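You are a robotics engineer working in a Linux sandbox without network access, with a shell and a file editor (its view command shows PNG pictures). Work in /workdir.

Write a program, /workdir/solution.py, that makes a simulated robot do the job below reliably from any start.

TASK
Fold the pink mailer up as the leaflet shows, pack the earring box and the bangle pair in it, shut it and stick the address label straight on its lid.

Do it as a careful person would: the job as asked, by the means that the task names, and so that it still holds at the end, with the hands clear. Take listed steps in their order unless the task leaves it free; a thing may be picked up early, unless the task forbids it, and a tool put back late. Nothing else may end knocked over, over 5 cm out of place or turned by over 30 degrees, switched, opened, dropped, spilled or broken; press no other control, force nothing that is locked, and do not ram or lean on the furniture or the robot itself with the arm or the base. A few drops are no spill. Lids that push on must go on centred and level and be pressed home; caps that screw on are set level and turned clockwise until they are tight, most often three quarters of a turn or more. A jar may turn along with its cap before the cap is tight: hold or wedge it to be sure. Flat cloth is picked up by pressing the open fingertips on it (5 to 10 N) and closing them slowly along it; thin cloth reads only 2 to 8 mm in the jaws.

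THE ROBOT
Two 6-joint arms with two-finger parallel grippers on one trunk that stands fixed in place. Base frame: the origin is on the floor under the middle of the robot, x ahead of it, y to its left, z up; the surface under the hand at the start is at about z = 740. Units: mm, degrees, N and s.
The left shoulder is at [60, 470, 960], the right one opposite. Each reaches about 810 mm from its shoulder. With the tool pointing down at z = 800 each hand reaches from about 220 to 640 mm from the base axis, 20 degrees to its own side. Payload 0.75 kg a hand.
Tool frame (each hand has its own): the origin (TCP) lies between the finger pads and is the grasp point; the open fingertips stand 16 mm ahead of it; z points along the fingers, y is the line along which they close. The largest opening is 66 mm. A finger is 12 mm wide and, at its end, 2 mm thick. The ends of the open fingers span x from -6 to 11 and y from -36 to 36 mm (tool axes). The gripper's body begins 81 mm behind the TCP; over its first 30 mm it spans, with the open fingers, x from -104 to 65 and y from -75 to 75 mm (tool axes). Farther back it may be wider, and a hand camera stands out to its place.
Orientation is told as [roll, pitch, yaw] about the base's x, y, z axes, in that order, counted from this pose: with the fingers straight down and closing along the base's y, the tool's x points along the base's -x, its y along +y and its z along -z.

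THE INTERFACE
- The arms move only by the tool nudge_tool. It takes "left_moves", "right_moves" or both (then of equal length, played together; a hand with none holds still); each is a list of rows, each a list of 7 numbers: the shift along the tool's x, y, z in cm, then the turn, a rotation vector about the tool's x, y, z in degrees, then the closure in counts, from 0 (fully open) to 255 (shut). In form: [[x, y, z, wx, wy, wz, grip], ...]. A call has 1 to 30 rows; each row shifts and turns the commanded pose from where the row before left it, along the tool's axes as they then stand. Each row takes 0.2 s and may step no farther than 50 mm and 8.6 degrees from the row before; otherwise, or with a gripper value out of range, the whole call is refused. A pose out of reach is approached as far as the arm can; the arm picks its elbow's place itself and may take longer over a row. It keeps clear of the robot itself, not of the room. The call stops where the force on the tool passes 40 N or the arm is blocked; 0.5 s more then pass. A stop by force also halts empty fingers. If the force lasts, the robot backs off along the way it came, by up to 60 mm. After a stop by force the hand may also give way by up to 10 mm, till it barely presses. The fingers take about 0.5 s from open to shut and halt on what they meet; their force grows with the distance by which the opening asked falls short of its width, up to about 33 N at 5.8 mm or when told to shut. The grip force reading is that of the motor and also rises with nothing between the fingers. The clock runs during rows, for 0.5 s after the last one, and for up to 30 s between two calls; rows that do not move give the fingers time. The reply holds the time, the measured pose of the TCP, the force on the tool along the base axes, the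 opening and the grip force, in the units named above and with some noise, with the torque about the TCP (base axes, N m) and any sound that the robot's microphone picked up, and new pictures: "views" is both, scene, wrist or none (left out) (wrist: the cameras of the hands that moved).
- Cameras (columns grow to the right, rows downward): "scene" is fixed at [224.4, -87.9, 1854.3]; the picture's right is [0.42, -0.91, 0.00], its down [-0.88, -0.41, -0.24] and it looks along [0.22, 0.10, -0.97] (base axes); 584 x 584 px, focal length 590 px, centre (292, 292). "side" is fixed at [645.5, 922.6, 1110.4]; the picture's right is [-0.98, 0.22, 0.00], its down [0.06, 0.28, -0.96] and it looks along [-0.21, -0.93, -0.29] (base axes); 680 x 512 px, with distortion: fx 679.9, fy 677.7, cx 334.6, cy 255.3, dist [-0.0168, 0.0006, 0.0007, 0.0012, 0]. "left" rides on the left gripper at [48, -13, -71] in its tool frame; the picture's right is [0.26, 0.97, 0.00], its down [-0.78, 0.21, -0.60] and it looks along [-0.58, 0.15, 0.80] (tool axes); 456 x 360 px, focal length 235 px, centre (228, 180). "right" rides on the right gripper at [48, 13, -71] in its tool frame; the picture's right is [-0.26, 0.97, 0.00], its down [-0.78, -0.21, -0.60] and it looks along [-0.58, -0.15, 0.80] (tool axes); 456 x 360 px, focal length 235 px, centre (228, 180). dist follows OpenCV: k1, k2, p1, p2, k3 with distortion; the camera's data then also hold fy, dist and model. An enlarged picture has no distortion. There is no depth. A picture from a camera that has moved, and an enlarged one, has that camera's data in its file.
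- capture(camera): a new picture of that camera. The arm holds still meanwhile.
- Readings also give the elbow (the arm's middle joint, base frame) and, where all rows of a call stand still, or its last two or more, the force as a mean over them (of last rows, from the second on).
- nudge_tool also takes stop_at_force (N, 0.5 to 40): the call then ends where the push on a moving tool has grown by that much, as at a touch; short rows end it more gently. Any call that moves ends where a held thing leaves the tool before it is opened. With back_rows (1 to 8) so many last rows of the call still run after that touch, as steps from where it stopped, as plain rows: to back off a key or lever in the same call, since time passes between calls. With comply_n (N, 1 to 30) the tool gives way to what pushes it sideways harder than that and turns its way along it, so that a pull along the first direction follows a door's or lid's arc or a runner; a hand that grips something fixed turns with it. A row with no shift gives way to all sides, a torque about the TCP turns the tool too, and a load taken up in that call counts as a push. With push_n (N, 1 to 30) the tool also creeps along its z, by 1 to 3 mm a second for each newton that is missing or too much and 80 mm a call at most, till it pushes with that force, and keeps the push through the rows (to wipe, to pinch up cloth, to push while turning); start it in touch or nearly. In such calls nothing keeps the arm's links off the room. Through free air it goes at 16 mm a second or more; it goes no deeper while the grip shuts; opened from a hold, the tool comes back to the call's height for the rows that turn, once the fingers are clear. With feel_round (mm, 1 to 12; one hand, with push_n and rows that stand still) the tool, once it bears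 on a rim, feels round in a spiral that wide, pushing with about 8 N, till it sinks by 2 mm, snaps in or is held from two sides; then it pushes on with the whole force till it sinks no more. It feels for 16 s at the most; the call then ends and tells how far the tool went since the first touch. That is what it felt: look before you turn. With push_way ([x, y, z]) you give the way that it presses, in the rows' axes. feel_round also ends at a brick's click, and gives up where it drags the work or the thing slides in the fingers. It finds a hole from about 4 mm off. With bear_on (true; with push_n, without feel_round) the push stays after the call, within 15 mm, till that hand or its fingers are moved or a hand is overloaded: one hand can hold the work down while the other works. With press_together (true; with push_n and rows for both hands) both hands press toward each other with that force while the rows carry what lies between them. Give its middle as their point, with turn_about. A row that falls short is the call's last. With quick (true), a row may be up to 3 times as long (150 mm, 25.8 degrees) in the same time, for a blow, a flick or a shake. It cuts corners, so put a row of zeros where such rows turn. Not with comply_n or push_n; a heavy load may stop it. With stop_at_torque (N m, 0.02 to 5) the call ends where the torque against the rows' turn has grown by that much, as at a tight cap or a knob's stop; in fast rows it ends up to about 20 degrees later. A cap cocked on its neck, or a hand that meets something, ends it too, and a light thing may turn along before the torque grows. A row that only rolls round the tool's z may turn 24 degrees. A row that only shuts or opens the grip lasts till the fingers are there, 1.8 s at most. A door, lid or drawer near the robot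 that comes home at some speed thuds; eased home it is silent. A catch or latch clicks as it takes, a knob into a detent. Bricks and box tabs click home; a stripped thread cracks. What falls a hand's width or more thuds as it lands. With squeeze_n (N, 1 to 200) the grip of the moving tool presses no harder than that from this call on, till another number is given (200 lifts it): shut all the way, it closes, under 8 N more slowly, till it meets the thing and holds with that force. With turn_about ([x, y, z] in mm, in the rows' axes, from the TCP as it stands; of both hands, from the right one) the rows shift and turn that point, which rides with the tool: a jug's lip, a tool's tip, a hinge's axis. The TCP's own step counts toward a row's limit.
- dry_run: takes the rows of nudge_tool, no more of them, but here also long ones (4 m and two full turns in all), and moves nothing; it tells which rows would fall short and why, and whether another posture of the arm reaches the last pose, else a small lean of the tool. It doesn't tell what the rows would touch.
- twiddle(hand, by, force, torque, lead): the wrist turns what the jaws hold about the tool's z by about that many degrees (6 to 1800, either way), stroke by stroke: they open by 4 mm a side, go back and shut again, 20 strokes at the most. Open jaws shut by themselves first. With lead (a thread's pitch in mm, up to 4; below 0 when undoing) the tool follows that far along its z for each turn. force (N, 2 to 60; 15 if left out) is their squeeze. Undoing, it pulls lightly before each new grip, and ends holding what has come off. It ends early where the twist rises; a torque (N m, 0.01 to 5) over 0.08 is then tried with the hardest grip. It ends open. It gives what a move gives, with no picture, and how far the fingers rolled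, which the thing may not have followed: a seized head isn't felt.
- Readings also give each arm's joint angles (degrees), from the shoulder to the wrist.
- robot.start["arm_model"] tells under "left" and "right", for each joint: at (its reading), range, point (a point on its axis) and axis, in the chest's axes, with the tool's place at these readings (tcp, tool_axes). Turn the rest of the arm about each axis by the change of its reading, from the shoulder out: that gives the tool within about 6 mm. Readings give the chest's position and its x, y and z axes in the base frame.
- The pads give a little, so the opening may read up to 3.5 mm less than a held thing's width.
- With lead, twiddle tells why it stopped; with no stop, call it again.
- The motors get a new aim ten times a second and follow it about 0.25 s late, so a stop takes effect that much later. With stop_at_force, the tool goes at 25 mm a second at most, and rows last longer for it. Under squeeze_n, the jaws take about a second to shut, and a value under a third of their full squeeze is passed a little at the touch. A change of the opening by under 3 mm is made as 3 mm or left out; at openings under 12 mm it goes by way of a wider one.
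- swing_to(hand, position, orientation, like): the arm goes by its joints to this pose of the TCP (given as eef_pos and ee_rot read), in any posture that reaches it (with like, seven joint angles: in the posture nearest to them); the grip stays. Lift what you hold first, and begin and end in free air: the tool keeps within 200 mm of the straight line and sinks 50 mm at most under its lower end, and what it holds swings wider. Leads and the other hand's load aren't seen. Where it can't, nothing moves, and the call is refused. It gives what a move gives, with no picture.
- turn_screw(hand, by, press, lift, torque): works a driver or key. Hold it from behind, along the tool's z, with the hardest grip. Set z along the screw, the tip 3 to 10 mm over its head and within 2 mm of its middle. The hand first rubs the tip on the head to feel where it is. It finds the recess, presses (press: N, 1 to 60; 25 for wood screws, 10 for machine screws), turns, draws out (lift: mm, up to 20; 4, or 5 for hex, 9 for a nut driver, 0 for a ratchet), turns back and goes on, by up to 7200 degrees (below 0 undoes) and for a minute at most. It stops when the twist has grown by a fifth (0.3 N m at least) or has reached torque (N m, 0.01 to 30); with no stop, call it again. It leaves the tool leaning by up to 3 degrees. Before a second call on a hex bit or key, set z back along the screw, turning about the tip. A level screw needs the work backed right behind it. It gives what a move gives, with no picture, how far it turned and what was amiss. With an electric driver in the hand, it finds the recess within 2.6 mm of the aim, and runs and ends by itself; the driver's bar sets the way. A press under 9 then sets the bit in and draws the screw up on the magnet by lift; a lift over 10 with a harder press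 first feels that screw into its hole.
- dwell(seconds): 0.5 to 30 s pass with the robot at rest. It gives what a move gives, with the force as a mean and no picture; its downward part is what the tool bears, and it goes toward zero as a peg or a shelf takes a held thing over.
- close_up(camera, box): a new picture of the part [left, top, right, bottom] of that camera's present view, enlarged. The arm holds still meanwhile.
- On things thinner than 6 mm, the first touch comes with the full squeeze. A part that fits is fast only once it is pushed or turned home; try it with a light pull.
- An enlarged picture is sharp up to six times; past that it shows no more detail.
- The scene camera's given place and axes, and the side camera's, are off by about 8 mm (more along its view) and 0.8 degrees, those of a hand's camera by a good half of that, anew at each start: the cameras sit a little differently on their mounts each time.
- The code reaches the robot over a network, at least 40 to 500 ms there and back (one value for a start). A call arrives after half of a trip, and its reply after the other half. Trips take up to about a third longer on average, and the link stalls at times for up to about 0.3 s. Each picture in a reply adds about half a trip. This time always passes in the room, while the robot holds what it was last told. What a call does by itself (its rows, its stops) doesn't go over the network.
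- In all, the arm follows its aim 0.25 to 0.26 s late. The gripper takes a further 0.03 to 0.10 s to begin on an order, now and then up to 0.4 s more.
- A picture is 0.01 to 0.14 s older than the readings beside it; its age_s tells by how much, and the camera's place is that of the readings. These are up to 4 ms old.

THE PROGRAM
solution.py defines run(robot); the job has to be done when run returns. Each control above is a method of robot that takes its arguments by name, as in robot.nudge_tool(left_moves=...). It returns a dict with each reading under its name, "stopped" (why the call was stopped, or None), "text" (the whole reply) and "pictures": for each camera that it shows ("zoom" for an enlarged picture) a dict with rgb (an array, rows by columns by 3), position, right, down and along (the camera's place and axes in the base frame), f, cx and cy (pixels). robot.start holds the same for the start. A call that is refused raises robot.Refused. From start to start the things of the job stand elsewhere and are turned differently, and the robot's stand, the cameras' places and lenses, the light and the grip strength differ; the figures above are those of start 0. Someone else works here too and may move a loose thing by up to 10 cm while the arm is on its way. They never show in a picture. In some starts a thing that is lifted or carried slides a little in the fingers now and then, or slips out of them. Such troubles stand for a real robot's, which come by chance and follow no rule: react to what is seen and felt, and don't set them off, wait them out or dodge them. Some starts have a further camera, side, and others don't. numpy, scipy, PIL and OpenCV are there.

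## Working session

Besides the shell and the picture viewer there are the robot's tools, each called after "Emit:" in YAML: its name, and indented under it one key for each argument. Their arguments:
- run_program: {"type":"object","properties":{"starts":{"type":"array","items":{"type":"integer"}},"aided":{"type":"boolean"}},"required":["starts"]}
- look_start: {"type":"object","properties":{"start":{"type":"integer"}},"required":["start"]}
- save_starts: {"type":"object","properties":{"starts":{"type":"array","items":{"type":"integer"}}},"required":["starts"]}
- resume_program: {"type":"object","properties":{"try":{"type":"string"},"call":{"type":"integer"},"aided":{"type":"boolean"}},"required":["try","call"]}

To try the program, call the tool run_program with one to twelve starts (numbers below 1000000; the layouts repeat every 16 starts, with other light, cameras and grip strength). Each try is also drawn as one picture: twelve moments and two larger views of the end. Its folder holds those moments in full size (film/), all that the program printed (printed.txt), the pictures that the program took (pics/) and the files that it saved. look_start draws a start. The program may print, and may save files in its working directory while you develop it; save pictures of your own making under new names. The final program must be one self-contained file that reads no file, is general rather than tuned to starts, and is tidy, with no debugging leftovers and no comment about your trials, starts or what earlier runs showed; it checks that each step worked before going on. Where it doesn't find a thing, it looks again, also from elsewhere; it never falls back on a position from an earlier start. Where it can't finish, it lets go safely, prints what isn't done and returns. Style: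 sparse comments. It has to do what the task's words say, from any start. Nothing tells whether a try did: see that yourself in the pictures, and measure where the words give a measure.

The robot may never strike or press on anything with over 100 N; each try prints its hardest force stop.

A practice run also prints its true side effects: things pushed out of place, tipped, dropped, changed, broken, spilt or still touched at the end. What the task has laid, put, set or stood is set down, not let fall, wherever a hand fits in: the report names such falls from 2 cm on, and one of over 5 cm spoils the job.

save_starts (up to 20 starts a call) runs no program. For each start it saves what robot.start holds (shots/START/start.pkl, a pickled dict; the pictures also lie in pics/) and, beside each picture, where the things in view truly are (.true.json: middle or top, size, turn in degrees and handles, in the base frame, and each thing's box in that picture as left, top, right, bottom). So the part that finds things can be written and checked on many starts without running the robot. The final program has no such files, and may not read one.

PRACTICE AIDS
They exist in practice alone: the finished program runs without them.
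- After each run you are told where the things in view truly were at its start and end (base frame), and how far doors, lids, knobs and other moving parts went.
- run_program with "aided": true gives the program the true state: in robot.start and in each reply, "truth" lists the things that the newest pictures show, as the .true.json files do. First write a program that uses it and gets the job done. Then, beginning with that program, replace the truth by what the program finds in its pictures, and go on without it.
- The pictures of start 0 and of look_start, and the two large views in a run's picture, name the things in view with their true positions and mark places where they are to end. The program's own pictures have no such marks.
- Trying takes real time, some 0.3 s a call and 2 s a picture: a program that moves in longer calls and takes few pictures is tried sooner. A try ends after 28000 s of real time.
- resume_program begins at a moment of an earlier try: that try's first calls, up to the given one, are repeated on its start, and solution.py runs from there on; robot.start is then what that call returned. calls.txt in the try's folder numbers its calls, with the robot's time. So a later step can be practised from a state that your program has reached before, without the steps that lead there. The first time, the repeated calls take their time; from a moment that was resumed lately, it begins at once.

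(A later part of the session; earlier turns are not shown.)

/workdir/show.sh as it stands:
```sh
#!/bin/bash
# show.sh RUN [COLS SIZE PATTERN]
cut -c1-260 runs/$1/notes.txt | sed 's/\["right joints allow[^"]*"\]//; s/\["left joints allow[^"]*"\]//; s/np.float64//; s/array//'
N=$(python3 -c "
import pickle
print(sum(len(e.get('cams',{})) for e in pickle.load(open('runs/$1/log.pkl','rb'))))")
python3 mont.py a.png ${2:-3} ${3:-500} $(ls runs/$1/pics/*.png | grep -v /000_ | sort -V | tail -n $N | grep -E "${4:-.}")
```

```bash
cd /workdir && ls && wc -l src/*.py && cat build.py && cat dev.py && cat x/full.py && cat sh2.sh
```

```text
a.png
build.py
dev.py
geo.py
kin.py
lay.py
lib0.py
m1.txt
m2.txt
mock.py
mont.py
off.py
old
pics
rect.py
runs
sh2.sh
shots
show.sh
solution.py
src
start0
t1.py
t10.py
t11.py
t12.py
t13.py
t2.py
t3.py
t4.py
t5.py
t6.py
t7.py
t8.py
t9.py
t_find.py
vis0.py
x
  364 src/a_core.py
  338 src/b_mailer.py
   85 src/c_things.py
  383 src/d_hand.py
  448 src/e_job.py
   12 src/z_main.py
 1630 total
"""build.py EXPERIMENT.py [RUN_DIR STATE] | build.py final"""
import sys,glob,base64,zlib
src=''.join(open(f).read() for f in sorted(glob.glob('src/[a-y]_*.py')))
if sys.argv[1]=='final':
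    out=src+open('src/z_main.py').read()
else:
    st=''
    if len(sys.argv)>2:
        st=base64.b64encode(zlib.compress(open(f'runs/{sys.argv[2]}/state_{sys.argv[3]}.pkl','rb').read())).decode()
        print([l.strip() for l in open(f'runs/{sys.argv[2]}/states.txt') if l.split()[0]==sys.argv[3]])
    out=src+'\nCHECK=1\n'+open('dev.py').read()+f'\nSTATE="{st}"\n'+open(sys.argv[1]).read()
compile(out,'solution.py','exec')
open('solution.py','w').write(out)


# ================= development layer
import re, pickle, io, base64, zlib, sys, traceback, time
np.set_printoptions(precision=1, suppress=True, linewidth=200)
LOG = []
NCALL = [0]
TRUTH = {}
SEEN = {}
_call = Rig.call


def _logged(self, name, **k):
    NCALL[0] += 1
    try:
        r = _call(self, name, **k)
    except Exception as e:
        LOG.append(dict(n=NCALL[0], name=name, refused=str(e)))
        raise
    e = dict(n=NCALL[0], name=name, args=k, reply={a: b for a, b in r.items() if a != 'pictures'},
             here={a.name: tuple(a.here) for a in self.arms}, goal={a.name: tuple(a.goal) for a in self.arms},
             q={a.name: a.q.copy() for a in self.arms}, qc={a.name: a.solve(*a.aim, a.q[4]) for a in self.arms}, cams={})
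    for c, pic in (r.get('pictures') or {}).items():
        cam = Camera.of(pic)
        if c in ('left', 'right'):
            cam = getattr(self, c).camera(pic)
        elif c == 'scene' or k.get('camera') == 'scene':
            cam = cam._replace(R=self.scene.R, p=self.scene.p)
        e['cams'][c] = tuple(cam._replace(rgb=None))
    tr = r.get('truth')
    if tr and r.get('pictures'):
        for t in (tr['things'] if isinstance(tr, dict) else tr):
            TRUTH[t['name']] = dict(t, n=NCALL[0])
    LOG.append(e)
    snd = [l for l in r.get('text', '').split('\n') if re.search('sound|click|thud|hear|stopp', l, re.I)]
    if snd:
        note('  SOUND', snd)
    return r


Rig.call = _logged
SHORT = {'front wall': 'F', 'back wall': 'B', 'lid': 'lid', 'tuck flap': 'tuck'}
for _s in ('left', 'right'):
    for _a, _b in [('outer wall', 'o'), ('wall top', 't'), ('inner wall', 'i'), ('front ear', 'fe'), ('back ear', 'be'), ('lid wing', 'w')]:
        SHORT[f'{_s} {_a}'] = _s[0].upper() + _b


def note(*a):
    with open('notes.txt', 'a') as f:
        print(f'{NCALL[0]}', ' '.join(' '.join(map(str, a)).replace('[ ', '[').split(' ')).replace('  ', ' ').replace('  ', ' '), file=f)


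def arms_note(job, tag=''):
    out = []
    for a in job.rig.arms:
        if job.mailer is not None and norm(job.mailer.own(a.here.p)) < 530 and norm(a.here.p - SEEN.get(a.name, 0)) + abs(a.width - SEEN.get(a.name + 'w', 0)) > 0.7:
            SEEN[a.name], SEEN[a.name + 'w'] = a.here.p, a.width
            out.append(f'{a.name[0].upper()} {job.mailer.own(a.here.p)} miss {a.miss @ job.mailer.R} w {a.width} F {np.round(a.force @ job.mailer.R).astype(int)}')
    snd = [l for l in LOG[-1].get('reply', {}).get('text', '').split('\n') if l and not l.startswith(('left_', 'right_', 'chest', 't:')) and 'joints allow' not in l] if LOG else ''
    note(tag, ' | '.join(out), snd or '')


def peek(job, tag='', cams=()):
    n0 = NCALL[0]
    arms_note(job, tag)
    if not cams or not PEEK[0]:
        return
    for c in cams:
        if isinstance(c, str) and c == 'side' and job.side_pic is None:
            c = 'scene'
        if isinstance(c, str) and c == 'side':
            cam = Camera.of(job.side_pic)
            px = cam.project(job.mailer.at([0, 20, 50]))
            h = 170 * cam.f / norm(cam.p - job.mailer.at([0, 0, 0]))
            x0, y0 = np.clip(px[0] - 1.2 * h, 0, 680 - 2.4 * h), np.clip(px[1] - .9 * h, 0, 512 - 1.8 * h)
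            job.rig.call('close_up', camera='side', box=[int(x0), int(y0), int(x0 + 2.4 * h), int(y0 + 1.8 * h)])
        elif isinstance(c, Place):
            job.rig.overview(c.at([[-70, -70, 0], [70, 70, 0], [70, -70, 0], [-70, 70, 0]]))
            if job.side_pic is not None:
                cam = Camera.of(job.side_pic); px = cam.project(c.p); h = max(70 * cam.f / norm(cam.p - c.p), 45)
                x0, y0 = np.clip(px[0] - 1.2 * h, 0, 680 - 2.4 * h), np.clip(px[1] - .9 * h, 0, 512 - 1.8 * h)
                job.rig.call('close_up', camera='side', box=[int(x0), int(y0), int(x0 + 2.4 * h), int(y0 + 1.8 * h)])
        elif not isinstance(c, str):
            job.rig.overview(job.mailer.at(c))
        elif c == 'scene':
            job.rig.overview(job.mailer.at([[-220, -120, 0], [220, -120, 0], [-150, 200, 0], [150, 200, 0]]))
        else:
            job.rig.call('capture', camera=c)
    truth_note(job, n0)


PEEK = [True]


def seen(job, m, spans, share):
    old, job.mailer = job.mailer, m
    truth_note(job, NCALL[0] - 3, f'look {m.x:.0f} {m.y:.0f} {m.yaw:.1f} s={share:.2f} ' + ' '.join(f'{nm(k)}={m.folds[k]:.0f}' for k in spans or ()))
    job.mailer = old


def nm(k): return {'front':'F','back':'B'}.get(k,k) if isinstance(k,str) else ('R' if k[1]>0 else 'L')+''.join(w[0] for w in k[0].split())


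def truth_note(job, n0, head='  '):
    if not TRUTH:
        return head.strip() and note(head)
    s = ' '.join(f"{SHORT.get(k[12:], k[12:])}={v['now']:.0f}" for k, v in sorted(TRUTH.items()) if v['n'] > n0 and 'now' in v and abs(v['now']) >= 1)
    m = TRUTH.get('pink mailer')
    l = TRUTH.get('address label')
    if l and l['n'] > n0 and job.mailer.folds['lid'] > 45:
        s += f" LABEL {l['centre']} {job.mailer.own(l['centre'])} yaw {l['yaw']} tilt {l.get('tilt')} z {l.get('foot_top_z')} size {l['size']}"
    note(head, 'T:', s, '|', m and m['n'] > n0 and f"{job.mailer.own(m['centre'])} {wrap(m['yaw'] - job.mailer.yaw):.0f} {m.get('tilt')}")


class _P(pickle.Pickler):
    def persistent_id(self, o):
        if isinstance(o, type) and globals().get(o.__name__) is o and o.__module__ == Job.__module__:
            return 'c:' + o.__name__
        if o is ROBOT[0]:
            return 'robot'
        if isinstance(o, np.ndarray) and o.ndim == 3 and o.dtype == np.uint8 and o.size > 1e5:
            return 'img:%d,%d,%d' % o.shape


class _U(pickle.Unpickler):
    def persistent_load(self, i):
        if i == 'robot':
            return ROBOT[0]
        if i.startswith('img:'):
            return np.zeros([int(v) for v in i[4:].split(',')], np.uint8)
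        return globals()[i[2:]]


ROBOT = [None]


def checkpoint(job, name):
    b = io.BytesIO()
    job.rig.heard = ''
    _P(b).dump((NCALL[0], job))
    open(f'state_{name}.pkl', 'wb').write(b.getvalue())
    open('states.txt', 'a').write(f'{name} {NCALL[0]}\n')


Job.peek, Job.seen, Job.mark = peek, seen, checkpoint


def run(robot):
    ROBOT[0] = robot
    try:
        if STATE:
            NCALL[0], job = _U(io.BytesIO(zlib.decompress(base64.b64decode(STATE)))).load()
        else:
            job = Job(Rig(robot))
            job.side_pic = robot.start['pictures'].get('side')
        try:
            experiment(job)
        finally:
            checkpoint(job, 'end')
    except Exception:
        note(traceback.format_exc())
        print(traceback.format_exc()[-600:])
    finally:
        pickle.dump(LOG, open('log.pkl', 'wb'))


def _hexa(a, b, step=9):
    """surface points of the solid between two rectangles (x0,x1,y0,y1,z)"""
    a, b = np.array(a, float), np.array(b, float); out = []
    n = int(abs(a[4] - b[4]) / step) + 2
    for k, t in enumerate(np.linspace(0, 1, n)):
        x0, x1, y0, y1, z = a + t * (b - a)
        xs, ys = np.linspace(x0, x1, int(abs(x1 - x0) / step) + 2), np.linspace(y0, y1, int(abs(y1 - y0) / step) + 2)
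        out += [(x, y, z) for i, x in enumerate(xs) for j, y in enumerate(ys) if k in (0, n - 1) or i in (0, len(xs) - 1) or j in (0, len(ys) - 1)]
    return np.array(out)


_FINGER = np.vstack([_hexa((-1.5, 8.5, 0, 2.4, 16), (-28, 22, 4.5, 27, -43), 5), _hexa((-28, 22, 4.5, 27, -43), (-20, 20, 5, 27, -81))])
_BODY = {s: dict(rail=_hexa((-38, 38, -75, 75, -81), (-38, 38, -75, 75, -112)), body=_hexa((-35, 35, -40, 40, -112), (-30, 30, -30, 30, -225), 14),
                 d405=np.vstack([_hexa((-108, -66, -22, 22, -81), (-116, -70, -22, 22, -130)), _hexa((-66, -30, -15, 15, -105), (-66, -30, -15, 15, -150))]),
                 cam=_hexa((42, 65, -13 * s - 12, -13 * s + 12, -64), (42, 65, -13 * s - 12, -13 * s + 12, -92))) for s in (1, -1)}


def hand_parts(arm, pose):
    f = _FINGER + [0, pose.gap / 2, 0]
    parts = dict(_BODY[arm.side], fingers=np.vstack([f, f * [1, -1, 1]]))
    return {k: (v - TIP) @ pose.R.T + pose.p for k, v in parts.items()}


def clearance(job, poses):
    from scipy.spatial import cKDTree
    P = {a: hand_parts(a, p) for a, p in poses.items()}
    out = {}
    for a, parts in P.items():
        body = np.vstack([v for k, v in parts.items() if k != 'fingers'])
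        out['table ' + a.name] = body[:, 2].min() - TABLE
        out['plate ' + a.name] = np.maximum(body[:, 0] - 178, body[:, 2] - 834).min()
    A, B = [np.vstack(list(p.values())) for p in P.values()]
    out['hands'] = cKDTree(A).query(B)[0].min()
    return out


_play = Rig.play


def _checked(self, tracks, **k):
    worst = {}
    n = max(map(len, tracks.values()))
    for i in list(range(0, n, 3)) + [n - 1]:
        poses = {a: a.pose_at(*tracks[a][min(i, len(tracks[a]) - 1)]) if a in tracks and norm(a.miss) < 5 else a.here for a in self.arms}
        for key, v in clearance(None, poses).items():
            worst[key] = min(worst.get(key, 1e9), v)
    bad = {k: round(v) for k, v in worst.items() if v < (20 if k == 'hands' else 8)}
    if bad:
        note('  TIGHT', bad)
    return _play(self, tracks, **k)


if 'CHECK' in globals():
    Rig.play = _checked
PEEK[0]=False
FIRST,LAST=0,99
def experiment(job):
    for k,(name,*step) in enumerate(job.steps()):
        if FIRST<=k<=LAST:
            note('==',k,name,LOG[-1]['reply'].get('t') if LOG else ''); job.mark(f's{k}'); job.attempt(*step)
#!/bin/bash
./show.sh "$@" | sed -E 's/ (Lbe|Lfe|Rbe|Rfe|Lo|Ro|F)=(89|90|91)//g; s/ (Li|Ri)=(9[6-9]|100)//g; s/ (Lt|Rt)=8[0-4]//g' | cut -c1-210
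```

```bash
cd /workdir && cat src/a_core.py
```

```text
"""Fold the pink mailer, pack it, shut it and label it."""
import itertools
from collections import namedtuple

import cv2
import numpy as np
from scipy.optimize import least_squares
from scipy.spatial.distance import cdist
from scipy.spatial.transform import Rotation

TABLE = 740.0
CARD = 2.9
TIP = np.array([3.5, 0.0, 16.0])
OPEN = 66.0
X, Y, Z = np.eye(3)

Pose = namedtuple("Pose", "p R gap")


class Trouble(Exception):
    """A step that could not be done."""


def turn(vector):
    return Rotation.from_rotvec(np.array(vector, float), degrees=True).as_matrix()


def turn_of(matrix):
    return Rotation.from_matrix(matrix).as_rotvec(degrees=True)


def spin(axis, degrees):
    c, s = cosd(degrees), sind(degrees)
    x, y, z = axis
    cross = np.array([[0, -z, y], [z, 0, -x], [-y, x, 0]])
    return c * np.eye(3) + s * cross + (1 - c) * np.outer(axis, axis)


def cosd(degrees):
    return np.cos(np.radians(degrees))


def sind(degrees):
    return np.sin(np.radians(degrees))


def atand(y, x):
    return np.degrees(np.arctan2(y, x))


def wrap(degrees, period=360):
    return (degrees + period / 2) % period - period / 2


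def norm(v):
    return float(np.linalg.norm(v))


def unit(v):
    return np.asarray(v, float) / norm(v)


def axes(z, x):
    """Tool axes with the fingers along z and the tool's x as near to x as can be."""
    z = unit(z)
    x = unit(np.asarray(x, float) - z * np.dot(x, z))
    return np.column_stack([x, np.cross(z, x), z])


DOWN = axes(-Z, -X)


def blend(a, b, t):
    return Pose(a.p + t * (b.p - a.p), a.R @ turn(t * turn_of(a.R.T @ b.R)), a.gap + t * (b.gap - a.gap))


def shifted(pose, by):
    return pose._replace(p=pose.p + by)


# ---------------------------------------------------------------- the arms

class Arm:
    """Kinematics, calibration and friction of one arm. Poses are those of the fingertips' middle."""

    LOW = np.array([-175, -104, 2, -175, -105, -175])
    HIGH = np.array([175, 70, 178, 175, 126, 175])
    SOFT = np.array([0.65, 0.25, 0.27, 0.6, 0.5, 4.5])
    UPPER, FORE, HAND = np.array([60.0, 0, 300]), 300.0, 199.75

    def __init__(self, name, start):
        self.name = name
        self.side = 1 if name == "left" else -1
        self.shoulder = np.array(start["arm_model"][name]["point"][1]) + np.round(start["chest position"])
        self.offset = np.zeros(6)
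        self.give = np.array([0, 0.108, 0.12, 0.8, 0.5, 0] if self.side > 0 else [0, 0.131, 0.06, 0.8, 0.85, 0])
        self.read(start)
        p, R = self.forward(self.q)
        camera = Camera.of(start["pictures"][name])
        self.mount = R.T @ camera.R, R.T @ (camera.p - p)
        self.restart(self.q)

    def chain(self, q):
        """TCP, tool axes, and each joint's point and axis."""
        R = spin(Z, -self.side * q[0])
        hinge = R[:, 1]
        R = R @ spin(Y, q[1])
        elbow = self.shoulder + R @ self.UPPER
        R = R @ spin(Y, q[2])
        fore = R[:, 2]
        wrist = elbow + self.FORE * fore
        R = R @ spin(Z, -self.side * q[3])
        pitch = R[:, 1]
        R = R @ spin(Y, q[4]) @ spin(Z, -self.side * q[5])
        points = np.array([self.shoulder, self.shoulder, elbow, wrist, wrist, wrist])
        ways = np.array([-self.side * Z, hinge, hinge, -self.side * fore, pitch, -self.side * R[:, 2]])
        return wrist + self.HAND * R[:, 2], R, points, ways

    def forward(self, q):
        return self.chain(q)[:2]

    def wrist_to(self, point):
        """The first three joints' angles that bring the wrist to this point."""
        d = point - self.shoulder
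        upper, reach = norm(self.UPPER), norm(d)
        if not 60 < reach < upper + self.FORE - 2:
            raise Trouble(f"out of the {self.name} arm's reach")
        kink = atand(self.UPPER[0], self.UPPER[2])
        bend = np.degrees(np.arccos((reach ** 2 - upper ** 2 - self.FORE ** 2) / (2 * upper * self.FORE)))
        lift = atand(np.hypot(d[0], d[1]), d[2]) - atand(self.FORE * sind(bend), upper + self.FORE * cosd(bend))
        return [-self.side * atand(d[1], d[0]), lift - kink, bend + kink]

    def solve(self, p, R, branch):
        """Joint angles for a pose of the TCP, with the wrist bent to the side that the branch's sign tells."""
        arm = self.wrist_to(p - self.HAND * R[:, 2])
        W = (spin(Z, -self.side * arm[0]) @ spin(Y, arm[1] + arm[2])).T @ R
        roll, twist = -self.side * atand(W[1, 2], W[0, 2]), -self.side * atand(W[2, 1], -W[2, 0])
        pitch = atand(np.hypot(W[0, 2], W[1, 2]), W[2, 2])
        return np.array(arm + ([roll, pitch, twist] if branch > 0 else [wrap(roll + 180), -pitch, wrap(twist + 180)]))

    def joints(self, pose, branch=None):
        """The readings at which the fingertips truly stand at a pose; at a joint's limit the hand's turn gives a little."""
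        q = self.solve(pose.p - pose.R @ TIP, pose.R, branch or self.q_goal[4]) - self.offset
        if self.slack(q) < -8:
            raise Trouble(f"beyond the {self.name} arm's joint limits")
        for _ in range(6 if self.slack(q) < 2 else 0):
            q = np.clip(q, self.LOW + 2, self.HIGH - 2)
            R = self.pose_at(q, 0).R
            q[:3] = self.wrist_to(pose.p - R @ (TIP + self.HAND * Z)) - self.offset[:3]
        return q

    def slack(self, q):
        return np.minimum(q - self.LOW, self.HIGH - q).min()

    def branch_for(self, poses):
        """The wrist's branch on which the hand can pass through these poses, the present one if it will do."""
        def margin(branch):
            q = np.array([self.solve(pose.p - pose.R @ TIP, pose.R, branch) for pose in poses]) - self.offset
            return self.slack(np.unwrap(q, period=360, axis=0))

        present = np.sign(self.q_goal[4])
        return present if margin(present) > min(25, margin(-present)) else -present

    def pose_at(self, q, gap):
        p, R = self.forward(q + self.offset)
        return Pose(p + R @ TIP, R, gap)

    def read(self, reply):
        R = Rotation.from_euler("xyz", reply[self.name + "_ee_rot"], degrees=True).as_matrix() @ DOWN
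        rough = np.delete(reply[self.name + "_joint angles"], 2)
        fine = self.solve(np.array(reply[self.name + "_eef_pos"]), R, rough[4])
        self.q = (rough + fine) / 2 if abs(fine - rough).max() < 1 else rough
        self.width = reply[self.name + "_width"]
        self.force = np.array(reply[self.name + "_contact_force"])

    @property
    def here(self):
        return self.pose_at(self.q, self.width)

    @property
    def miss(self):
        return self.here.p - self.goal.p

    def restart(self, q_aim):
        self.aim = self.forward(q_aim)
        self.q_goal = self.q.copy()
        self.goal = self.pose_at(self.q, self.width)
        self.lean = np.zeros(6)
        self.trim = np.zeros(6)

    def weight(self, q):
        """Each joint's torque from the arm's own weight, N m."""
        _, R, points, ways = self.chain(q)
        shoulder, elbow, wrist = points[1:4]
        fore = (wrist - elbow) / self.FORE
        parts = [(0.8, shoulder + 0.72 * (elbow - shoulder), 1), (0.79, elbow + 106 * fore, 2),
                 (0.32, elbow + 251 * fore, 3), (0.41, wrist + 47 * R[:, 2], 4), (0.7, wrist + R @ [-20, 0, 111], 5)]
        torque = np.zeros(6)
        for mass, centre, last in parts:
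            lever = centre - points
            torque[:last + 1] += (9.81e-3 * mass * (ways[:, 1] * lever[:, 0] - ways[:, 0] * lever[:, 1]))[:last + 1]
        return torque

    def command(self, q):
        """The motors' aim that brings the joints to q against weight and friction."""
        self.lean = np.clip(self.lean + (q - self.q_goal) / 0.12, -1, 1)
        self.q_goal = q
        load = self.weight(q)
        friction = np.array([0.29, 0.25 + 0.046 * abs(load[1]), 0.4, 0.15, 0.12, 0.24])
        return np.clip(q - self.give * load + self.lean * friction + self.trim, self.LOW + 0.5, self.HIGH - 0.5)

    def pressing(self, pose, force):
        """The pose to aim at for the fingertips to stay at `pose` and push with this force."""
        q = self.joints(pose)
        *_, points, ways = self.chain(q + self.offset)
        torque = (ways * np.cross((pose.p - points) / 1000, force)).sum(1)
        return self.pose_at(q + self.SOFT * torque, pose.gap)

    def row(self, q, gap):
        p, R = self.forward(self.command(q))
        old_p, old_R = self.aim
        self.aim = p, R
        grip = int(round(255 * (1 - np.clip(gap, 0, OPEN) / OPEN)))
        return (old_R.T @ (p - old_p) / 10).tolist() + turn_of(old_R.T @ R).tolist() + [grip]

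    def correct(self):
        """Take what the joints still lack into the next command."""
        lack = self.q_goal - self.q
        for j in np.flatnonzero(abs(lack) > [0.06, 0.06, 0.08, 0.15, 0.15, 0.3]):
            self.trim[j] = np.clip(self.trim[j] + 0.8 * lack[j], -1.2, 1.2)
            self.lean[j] = np.sign(lack[j])

    def camera(self, picture):
        p, R = self.forward(self.q + self.offset)
        return Camera.of(picture)._replace(R=R @ self.mount[0], p=p + R @ self.mount[1])


class Camera(namedtuple("Camera", "R p f centre rgb")):
    @classmethod
    def of(cls, picture):
        u, _, v = np.linalg.svd(np.column_stack([picture["right"], picture["down"], picture["along"]]))
        return cls(u @ v, np.array(picture["position"], float), picture["f"],
                   np.array([picture["cx"], picture["cy"]]), picture["rgb"])

    def project(self, points):
        d = (points - self.p) @ self.R
        return self.centre + self.f * d[..., :2] / np.maximum(d[..., 2:], 1)

    def cast(self, pixels, z):
        """Where the rays through these pixels meet the level plane at z."""
        d = (np.asarray(pixels, float) - self.centre) / self.f
        d = np.concatenate([d, np.ones_like(d[..., :1])], -1) @ self.R.T
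        return self.p + d * (z - self.p[2]) / d[..., 2:]

    def moved(self, x):
        return self._replace(R=turn(x[3:6]) @ self.R, p=self.p + x[:3])


class Rig:
    """Both arms and the cameras."""

    def __init__(self, robot):
        self.robot = robot
        self.left, self.right = self.arms = Arm("left", robot.start), Arm("right", robot.start)
        self.scene = Camera.of(robot.start["pictures"]["scene"])
        self.heard = ""

    def call(self, name, **arguments):
        try:
            reply = getattr(self.robot, name)(**arguments)
        except self.robot.Refused as refusal:
            raise Trouble(f"{name} was refused: {refusal}") from refusal
        self.heard += reply["text"]
        if "left_eef_pos" in reply:
            for arm in self.arms:
                arm.read(reply)
        return reply

    def swing(self, arm, q):
        """Go to these joint angles through free air; this also makes the arm's aim known again."""
        p, R = arm.forward(q)
        angles = Rotation.from_matrix(R @ DOWN).as_euler("xyz", degrees=True)
        self.call("swing_to", hand=arm.name, position=p.tolist(), orientation=angles.tolist(),
                  like=np.insert(q, 2, 0).tolist())
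        gap = arm.goal.gap
        arm.restart(q)
        arm.goal, arm.q_goal = arm.pose_at(q, gap), q

    def play(self, tracks, **options):
        """Run lists of (joints, gap), one entry for each row."""
        count = max(map(len, tracks.values()))
        for first in range(0, count, 30):
            rows = {}
            for arm, track in tracks.items():
                part = [track[min(i, len(track) - 1)] for i in range(first, min(first + 30, count))]
                rows[arm.name + "_moves"] = [arm.row(q, gap) for q, gap in part]
                arm.goal = arm.pose_at(*part[-1])
            reply = self.call("nudge_tool", views="none", **rows, **options)
            if reply["stopped"] or "out of reach" in reply["text"]:
                for arm in tracks:
                    gap = arm.goal.gap
                    arm.restart(arm.q - arm.give * arm.weight(arm.q))
                    arm.goal = arm.goal._replace(gap=gap)
                raise Trouble(f"the arm was stopped: {reply['stopped']}")

    def move(self, ways, step=5.0, rest=0, **options):
        """Lead each arm through its poses, `step` mm a row; the arms pass their n-th poses together."""
        ways = {arm: [arm.goal] + ([way] if isinstance(way, Pose) else list(way)) for arm, way in ways.items()}
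        tracks = {arm: [(arm.q_goal, arm.goal.gap)] for arm in ways}
        pace = min(1.5 + step / 3, 6.5)
        for k in range(1, max(map(len, ways.values()))):
            legs = {arm: (way[min(k - 1, len(way) - 1)], way[min(k, len(way) - 1)]) for arm, way in ways.items()}
            count = max(max(norm(b.p - a.p) / step, norm(turn_of(a.R.T @ b.R)) / pace,
                            abs(arm.joints(b) - tracks[arm][-1][0]).max() / (1.2 * pace), abs(b.gap - a.gap) / (3 * step))
                        for arm, (a, b) in legs.items())
            count = max(1, int(np.ceil(count - 0.05)))
            for arm, (a, b) in legs.items():
                for t in np.arange(1, count + 1) / count:
                    pose = blend(a, b, t)
                    q = arm.joints(pose)
                    if abs(q - tracks[arm][-1][0]).max() > 60:
                        raise Trouble(f"the {arm.name} wrist would have to flip")
                    tracks[arm].append((q, pose.gap))
        self.play({arm: track[1:] + track[-1:] * rest for arm, track in tracks.items()}, **options)

    def travel(self, goals):
        """Take each arm through free air, by its joints, to these (joint angles, gap)."""
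        def fits(count):
            for arm, (q, _) in goals.items():
                way = [arm.forward(at) for at in np.linspace(arm.q_goal, q, count + 1)]
                if any(norm(b[0] - a[0]) > 36 or norm(turn_of(a[1].T @ b[1])) > 7.2 for a, b in zip(way, way[1:])):
                    return False
            return True

        least = max(int(abs(q - arm.q_goal).max() / 9) + 1 for arm, (q, _) in goals.items())
        count = next(count for count in itertools.count(least) if fits(count))
        self.play({arm: [(at, gap) for at in np.linspace(arm.q_goal, q, count + 1)[1:]] for arm, (q, gap) in goals.items()})

    def settle(self, *arms, within=0.8, tries=3):
        """Work off what friction leaves between the fingertips and their goal, in free air."""
        for _ in range(tries):
            off = [arm for arm in arms if norm(arm.miss) > within]
            if not off:
                break
            for arm in off:
                arm.correct()
            self.play({arm: [(arm.q_goal, arm.goal.gap)] * 2 for arm in off})

    def look(self, arm):
        self.play({arm: [(arm.q_goal, arm.goal.gap)]})
        return arm.camera(self.call("capture", camera=arm.name)["pictures"][arm.name])

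    def overview(self, points=None):
        """A picture of the scene camera, enlarged to take in these points."""
        if points is None:
            picture = self.call("capture", camera="scene")["pictures"]["scene"]
        else:
            pixels = self.scene.project(np.asarray(points))
            size = np.array(self.scene.rgb.shape[1::-1])
            half = np.clip(np.ptp(pixels, axis=0).max() / 2, size.min() / 12, size.min() / 2)
            middle = np.clip((pixels.min(0) + pixels.max(0)) / 2, half, size - half)
            box = [int(v) for v in np.r_[middle - half, middle + half]]
            picture = self.call("close_up", camera="scene", box=box)["pictures"]["zoom"]
        return Camera.of(picture)._replace(R=self.scene.R, p=self.scene.p)
```

```bash
cd /workdir && cat src/d_hand.py
```

```text
# ---------------------------------------------------------------- the hands at the mailer

LID = 99.7


def ray(degrees):
    """The way that rises by this angle from the mailer's middle toward a hand's own side."""
    return np.array([cosd(degrees), 0, sind(degrees)])


def upright(degrees):
    """The way that rises by this angle from the mailer's back, over the top and to its front."""
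    return np.array([0, cosd(degrees), sind(degrees)])


def slope(down, back=0):
    """The way of fingers that point in from their own side."""
    return np.array([-cosd(down) * cosd(back), cosd(down) * sind(back), -sind(down)])


def behind(pose, by):
    return shifted(pose, -by * pose.R[:, 2])


class Hand:
    """An arm at work on the mailer. Places are told in the mailer's axes, with x toward the arm's own side."""

    def __init__(self, job, arm):
        self.job, self.rig, self.arm = job, job.rig, arm
        self.s = -arm.side
        self.taken_at = None

    def way(self, vector):
        return self.job.mailer.R @ (np.array([self.s, 1, 1]) * vector)

    def pose(self, point, z, x, gap=0.0):
        return Pose(self.job.mailer.at([0, 0, 0]) + self.way(point), axes(self.way(z), self.way(x)), gap)

    def outer_pad(self, point, down, x, gap):
        return self.pose(point + gap / 2 * ray(down + 90), slope(down), x, gap)

    def inner_pad(self, point, down, x, gap):
        return self.pose(point - gap / 2 * ray(down + 90), slope(down), x, gap)

    def off(self, pose, by):
        return shifted(pose, self.way(by))

    def pressing(self, pose, force):
        return self.arm.pressing(pose, self.way(force))

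    def move(self, way, step=5.0, **options):
        self.rig.move({self.arm: way}, step=step, **options)

    def aside(self, q):
        """These joint angles with the wrist moved high beside the mailer."""
        return np.r_[self.arm.wrist_to([320, self.job.mailer.y - 420 * self.s, TABLE + 390]), q[3:]]

    def prepare(self, poses):
        """Turn the wrist, clear of the mailer, so that the hand can pass through these poses; gives the first's joints."""
        arm = self.arm
        q = arm.joints(poses[0], arm.branch_for(poses))
        flips = q[4] * arm.q_goal[4] < 0
        if flips or abs(q - arm.q_goal)[3:].max() > 75:
            if norm((arm.q_goal - self.aside(q))[:3]) > 15:
                self.rig.travel({arm: (self.aside(arm.q_goal), arm.goal.gap)})
            if flips:
                self.rig.swing(arm, self.aside(q))
            else:
                self.rig.travel({arm: (self.aside(q), poses[0].gap)})
        return q

    def approach(self, *poses):
        self.rig.travel({self.arm: (self.prepare(poses), poses[0].gap)})

    def withdraw(self, back=50):
        if back:
            self.move(behind(self.arm.goal, back), 16)
        self.rig.travel({self.arm: (self.aside(self.arm.q_goal), self.arm.goal.gap)})

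    def pinch(self, pose):
        """Shut the fingers; tells whether there is card between them."""
        self.move(pose._replace(gap=0), rest=2)
        return 0.8 < self.arm.width < 4.5

    def hold_flap(self):
        """Hold the blank down by its flat side flap."""
        down = self.pose([182, 0, 3], slope(88), -X)
        self.approach(shifted(down, 90 * Z))
        self.move(shifted(down, 6 * Z), 12)
        self.move([down, self.pressing(down, -14 * Z)], 3)

    def front_grip(self, gap):
        return self.pose([35, -51.5, 46], slope(57), -X, gap)

    def hold_front(self):
        """Hold the box by its front wall."""
        self.approach(shifted(self.front_grip(44), 70 * Z))
        self.move(self.front_grip(44), 12)
        self.rig.settle(self.arm)
        if not self.pinch(self.front_grip(0)):
            self.let_go()
            raise Trouble("the front wall was missed")
        self.move(self.pressing(self.front_grip(0), -10 * Z))

    def slide(self, y):
        """Draw the box, held by its front wall, along the table to this y."""
        if abs(y - self.job.mailer.y) > 10:
            self.move(self.front_grip(0))
            self.job.mailer = self.job.mailer.moved([0, y - self.job.mailer.y, 0])
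            self.move(self.front_grip(0), 10)
            self.move(self.pressing(self.front_grip(0), -10 * Z))

    def hold_side(self):
        """Hold the box down by the outer edge of its side wall, out of the lid's way."""
        down = self.pose([83, -16, 66.5], slope(60), -X, 48)
        self.approach(self.off(down, [25, 0, 45]))
        self.move(shifted(down, 5 * Z), 12)
        self.rig.settle(self.arm)
        self.move([down, self.pressing(down, -14 * Z)], 3)

    def let_go(self):
        here = self.arm.here._replace(gap=self.arm.goal.gap)
        loose = here._replace(gap=max(here.gap, 24))
        self.move([here, loose, self.off(loose, [20, 0, 60])], 10)
        self.withdraw(0)

    def clear(self):
        """From wherever it stands: put back what the hand carries, open it and take it aside."""
        arm = self.arm
        if self.taken_at:
            height = max(arm.here.p[2], self.taken_at.p[2] + 30, TABLE + 100)
            self.move([pose._replace(p=np.r_[pose.p[:2], height], gap=0) for pose in (arm.here, self.taken_at)] + [self.taken_at], 8)
            self.taken_at = None
        if arm.here.p[2] < TABLE + 240 and norm((arm.q_goal - self.aside(arm.q_goal))[:3]) > 3:
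            loose = arm.here._replace(gap=min(arm.width + 18, OPEN))
            self.move([arm.here._replace(gap=arm.goal.gap), loose], 5, rest=2, squeeze_n=200)
            self.move([behind(loose, 45), shifted(behind(loose, 45), 55 * Z)], 8)
        self.withdraw(0)
        self.rig.swing(arm, arm.q_goal)

    def pry(self, crease, length, x, top, then=()):
        """Catch a flat panel's edge with one fingertip and lift it till its crease gives."""
        def tip(out, up):
            return self.outer_pad(np.add(crease, [out, 0, up]), 75, x, OPEN)

        def lifting(angle, push, lift):
            pose = tip(length * cosd(angle), length * sind(angle) + 0.3)
            return self.pressing(pose, lift * ray(angle + 90) - push * ray(angle))

        self.approach(tip(length + 5, 50), tip(length, 0), *then)
        self.move(tip(length + 5, 6), 12)
        self.rig.settle(self.arm)
        self.move([tip(length + 5, 0), self.pressing(tip(length + 5, 0.3), -6 * Z), lifting(0, 9, -6)]
                  + [lifting(angle, 6, min(angle / 6, 2.5)) for angle in np.linspace(0, top, 6)[1:]], 3)
        self.move([tip(length * cosd(top) + 14, length * sind(top) - 2), tip(length + 12, 0.75 * length)], 9)

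    def ear_grip(self, end, angle, gap=0.0, out=14):
        """The grip on a wall's ear with the wall at this angle; end is 1 for the back, -1 for the front."""
        up = np.array([0, end * cosd(angle), sind(angle)])
        hand = ray(46 - 16 * sind(angle) ** 2 if end > 0 else 47)
        point = [80, 51.5 * end, CARD / 2] + 32 * up + out * unit(hand - up * (hand @ up))
        return self.pose(point, -hand, -end * up, gap)

    def scoop_ear(self, end):
        """Lift the ear of a flat wall and slip a finger under it."""
        def tip(x, z, gap=30):
            return self.outer_pad(np.array([x, 83.5 * end, z]), 46, -Y, gap)

        roll = [self.ear_grip(end, angle) for angle in range(0, 170, 33)]
        self.pry([80, 78 * end, 0], 46.9, -Y, 48, roll if end < 0 else ())
        self.move(tip(150, 55), 12)
        self.approach(tip(150, 55), *roll)
        self.move([tip(140, 24), tip(130, 4)], 10)
        self.rig.settle(self.arm)
        self.move([tip(113, 3), tip(108, 10, 26), self.ear_grip(end, 0, 12, 32), self.ear_grip(end, 0, 8, 15)])

    def raise_wall(self, name):
        """Fold a wall far over by its ear, so that it springs back to upright."""
        end, start = 1 if name == "back" else -1, self.job.mailer.folds[name]
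        if start < 30:
            start = 0
            self.scoop_ear(end)
        else:
            self.approach(behind(self.ear_grip(end, start, 34), 70),
                          *[self.ear_grip(end, angle) for angle in np.linspace(start, 166, 4)])
            self.move(self.ear_grip(end, start, 34), 10)
        if self.pinch(self.ear_grip(end, start)):
            def folding(angle):
                push = np.clip((angle - 100) / 10, 0, 5) * np.array([0, -end * sind(angle), cosd(angle)])
                return self.pressing(self.ear_grip(end, angle), push)

            for angle in np.linspace(start, 166, 13)[1:].reshape(3, -1):
                self.move([folding(a) for a in angle], 10)
            self.rig.call("dwell", seconds=15)
            self.move([self.ear_grip(end, a) for a in np.linspace(166, 95, 6)[1:]], 14)
        self.move(self.arm.goal._replace(gap=18))
        self.withdraw(90)

    def fold_ear(self, end):
        """Push an ear round till it lies nearly on its wall, so that it springs back to square."""
        def pushing(angle, clear=0):
            table = BACK_EAR if end > 0 else FRONT_EAR
            down, back, z = (np.interp(angle, table[0], row) for row in table[1:])
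            along = np.array([cosd(angle), -end * sind(angle), 0])
            face = np.array([sind(angle), end * cosd(angle), 0])
            tool = abs(face @ axes(slope(down, back), Y))
            clear += CARD / 2 + 5 * tool[0] + 2.4 * tool[1]
            hinge = [80, end * (51.5 + z * cosd(wall)), z]
            return self.pose(hinge + np.interp(angle, (45, 100), (31, 35)) * along + clear * face, slope(down, back), Y)

        wall = self.job.mailer.folds["back"] if end > 0 else 90
        angles = np.linspace(5, 160, 10)
        self.approach(behind(pushing(-12, 22), 55), *map(pushing, angles))
        self.move(pushing(-12, 22), 14)
        self.move([self.pressing(pushing(angle), -2.5 * np.array([sind(angle), end * cosd(angle), 0])) for angle in angles], 7)
        self.rig.call("dwell", seconds=4)
        self.job.peek("ear over", ("scene",))
        self.move([pushing(angle) for angle in np.linspace(158, 80, 5)[1:]], 12)
        self.move(behind(self.arm.goal, 55), 12)

    def nudge_back_wall(self):
        """Push the back wall upright by the lid's wing."""
        def tip(x, y, z=125):
            return self.pose([x, y, z], slope(55), Y)

        self.approach(tip(175, 0, 150), tip(165, 115), tip(110, 48))
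        self.move([tip(165, 115), tip(110, 115)], 16)
        self.move(tip(110, 48), 8)
        self.move([tip(110, 100), tip(175, 100)], 16)

    def lift_side(self):
        """Break a side flap's creases: the inner wall's by prying, the outer wall's by lifting."""
        def behind_flap(fold):
            return self.outer_pad(on_flap(0, fold / 6, fold * 5 / 6, 60) - 22 * ray(70), 70, Y, 30)

        def grip(rise):
            down = 70 + rise / 7.5
            return self.outer_pad(on_flap(rise, (down - rise) / 6, (down - rise) * 5 / 6, 38), down, Y, CARD)._replace(gap=0)

        self.pry([150, -22, 0], 62, Y, 60, [self.off(behind_flap(24), [14, 0, 45]), grip(0), grip(75)])
        self.move([self.off(behind_flap(24), [14, 0, 45]), self.off(behind_flap(24), [10, 0, 2])], 12)
        self.move([behind_flap(fold) for fold in (24, 40, 55, 70)], 7)
        held = self.pinch(grip(0))
        self.job.peek("side pinched")
        if held:
            self.move([grip(rise) for rise in (10, 20, 30, 40, 50, 60, 68, 75, 60)], 7)
        loose = self.arm.goal._replace(gap=30)
        self.move([loose, self.off(loose, [25, 0, 45])], 9)
        return held

    def roll_side(self):
        """Push a loosened side flap up, iron its top flat on the ears and squeeze its tab home; tells whether it clicked."""
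        def askew(down):
            return spin(slope(down), (90 - down) / 2) @ Y

        def pushing(point, down):
            return self.pose(point - 2.4 * ray(down + 90), slope(down), askew(down))

        def drawing(top, inner, out, down, slack=0):
            point = on_flap(90, top, inner, out)
            return self.inner_pad(point, down, askew(down), (85.5 + slack - point[0]) / sind(down))

        def squeezing(z, gap):
            return self.pose([85.5 - max(gap, 11) / 2, -19, z], -Z, Y, gap)

        start = pushing(on_flap(30, 5, 15, 60) - 22 * ray(97), 74)
        self.approach(self.off(start, [18, 0, 75]), self.off(start, [14, 0, 0]), squeezing(12, 0))
        self.move(self.off(start, [14, 0, 0]), 14)
        self.move([start, pushing(on_flap(48, 6, 16, 60) - 30 * ray(95), 66), pushing(on_flap(64, 8, 18, 15), 58),
                   self.pressing(pushing(on_flap(78, 8, 18, 14), 58), -1.5 * X),
                   self.pressing(pushing(on_flap(90, 10, 20, 13), 58), -3 * X)], 7)
        self.move([self.pressing(drawing(35, 20, 13, 58, 14), 6 * ray(200)), self.pressing(drawing(65, 20, 16, 60, 11), 6 * ray(230)),
                   self.pressing(drawing(95, 22, 22, 66, 3), 6 * ray(260))], 4)
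        self.job.peek("ironed", (self.arm.name,))
        self.move(drawing(90, 45, 38, 75), 6, rest=12)
        self.move([drawing(90, 56, 38, 82), squeezing(26, 29), squeezing(11, 32)], 6)
        self.job.peek("low", (self.arm.name,))
        self.rig.heard = ""
        for force in (12, 16, 18, 18, 20, 20):
            self.move(squeezing(13, 0), 3, rest=3)
            self.job.peek("squeezed", (self.arm.name,))
            if "click" not in self.rig.heard:
                self.move(self.pressing(squeezing(10, 0), -force * Z), 3, rest=2)
            self.move([squeezing(12, 0), squeezing(13, 14)], 4, rest=2)
            self.job.peek("eased", (self.arm.name,))
            if "click" in self.rig.heard:
                break
        self.move([squeezing(13, 11)._replace(gap=26), squeezing(95, 11)._replace(gap=26)], 12)
        self.withdraw(0)
        return "click" in self.rig.heard

    def fold_wing(self):
        """Push the lid's wing round and press it nearly flat on the lid, so that it springs back to square."""
        hinge, rise = self.job.mailer.lid_hinge()
        inside = upright(rise + 90)

        def pushing(angle, clear=0, out=42):
            along, face = X * cosd(angle) + inside * sind(angle), X * sind(angle) - inside * cosd(angle)
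            tip = 72.4 * X + hinge + 58 * upright(rise) + out * along + (CARD / 2 + 2.4 * max(cosd(angle), 0) + clear) * face
            gap = np.clip((tip - hinge) @ inside + 2 + (160 - angle) / 2.5, 8, OPEN) if angle > 90 else OPEN
            return self.pose(tip - gap / 2 * inside, slope(25), -X, gap)

        way = [pushing(angle) for angle in (5, 25, 45, 65, 85, 105, 125, 145)] + [pushing(168, out=34)]
        self.approach(behind(pushing(0, 20), 50), *way)
        self.move(pushing(0, 20), 14)
        self.move(way[:5], 7)
        self.job.peek("wing 85", ("side",))
        self.move(way[5:], 6, rest=5)
        self.job.peek("wing flat", ("side",))
        self.move(way[-2:3:-1], 12)
        self.withdraw()

    def crease_tuck(self):
        """Fold the tuck flap over once by its side edge."""
        hinge, rise = self.job.mailer.lid_hinge()

        def grip(angle, gap=0):
            along = upright(rise + angle)
            return self.pose(57 * X + hinge + LID * upright(rise) + 30 * along, -X, -along, gap)

        start = self.job.mailer.folds["tuck"]
        way = [grip(angle) for angle in np.linspace(start, 120, 9)]
        self.approach(behind(grip(start, 40), 40), *way)
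        self.move(grip(start, 40), 10)
        self.rig.settle(self.arm)
        if self.pinch(grip(start)):
            self.move(way, 12)
            self.job.peek("tuck over", ("side",))
            self.move(way[-2:3:-1], 14)
        self.move(self.arm.goal._replace(gap=24))
        self.withdraw()

    def tuck_in(self):
        """With one finger on the lid and one on the tuck flap, lead the flap in behind the front wall; press the lid home."""
        hinge, start = self.job.mailer.lid_hinge()

        def jaws(front, gap, lean):
            return self.pose(front + gap / 2 * upright(lean), -cosd(68) * X - sind(68) * upright(lean + 90), -X, gap)

        def straddling(rise, fold, slack=0, clear=0, drive=0):
            corner, top = hinge + LID * upright(rise), upright(rise - 90)
            tip = corner + 30 * upright(rise + fold) + (CARD / 2 + clear) * upright(rise + fold - 90)
            lean = np.clip((rise - 90) / 4, 0, 15)
            gap = (CARD / 2 + slack - (tip - corner) @ top) / (upright(lean) @ top)
            return self.pressing(jaws(tip, gap, lean), -np.clip((fold - 55) / 15, 0, 3) * upright(rise) - drive * top)

        def on_lid(rise, force):
            back = hinge + 68 * upright(rise) + CARD / 2 * upright(rise - 90)
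            return self.pressing(jaws(back - OPEN * upright(15), OPEN, 15), force * upright(rise + 90))

        first = straddling(start, 50, 10, 6)
        closing = [straddling(rise, 118, drive=2.5) for rise in np.linspace(start, 160, 9)[1:]]
        self.approach(shifted(first, 50 * Z), closing[-1], on_lid(180, 0))
        self.move(first, 12)
        self.move([straddling(start, fold, slack) for fold, slack in ((65, 9), (80, 7), (95, 4), (108, 1))], 5)
        self.job.peek("tuck bent", ("side",))
        self.move(closing[:3], 6)
        self.job.peek("tuck 3", ("side",))
        self.move(closing[3:6], 6)
        self.job.peek("tuck near", ("side",))
        self.move(closing[6:], 4)
        self.job.peek("tuck in", ("side",))
        self.move(on_lid(161, 3), 4)
        self.job.peek("let go", ("side",))
        self.move([on_lid(170, 5), on_lid(180, 12)], 4)
        self.job.peek("pressed", ("side",))
        self.rig.call("dwell", seconds=12)
        self.move([on_lid(180, 0), shifted(on_lid(180, 0), 70 * Z)], 8)
        self.job.peek("off", ("side",))
        self.withdraw(0)


# For an ear's angle: how steeply the fingers point down, how far to the back, and at what height they push.
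BACK_EAR = [(15, 45, 75, 100, 125), (34, 34, 35, 38, 41), (4, 20, 24, 24, 24), (32, 32, 29, 23, 15)]
FRONT_EAR = [(-12, 40, 90, 125, 158), (65, 52, 45, 42, 40), (0, 0, -5, -12, -15), (32, 22, 16, 14, 14)]


def on_flap(rise, top, inner, out):
    """A point on the outside of a side flap's last panel, with its three creases folded by these angles."""
    return ([83.3, -22, CARD / 2] + 62.9 * ray(rise) + 7 * ray(rise + top) + out * ray(rise + top + inner)
            + CARD / 2 * ray(rise + top + inner - 90))
```

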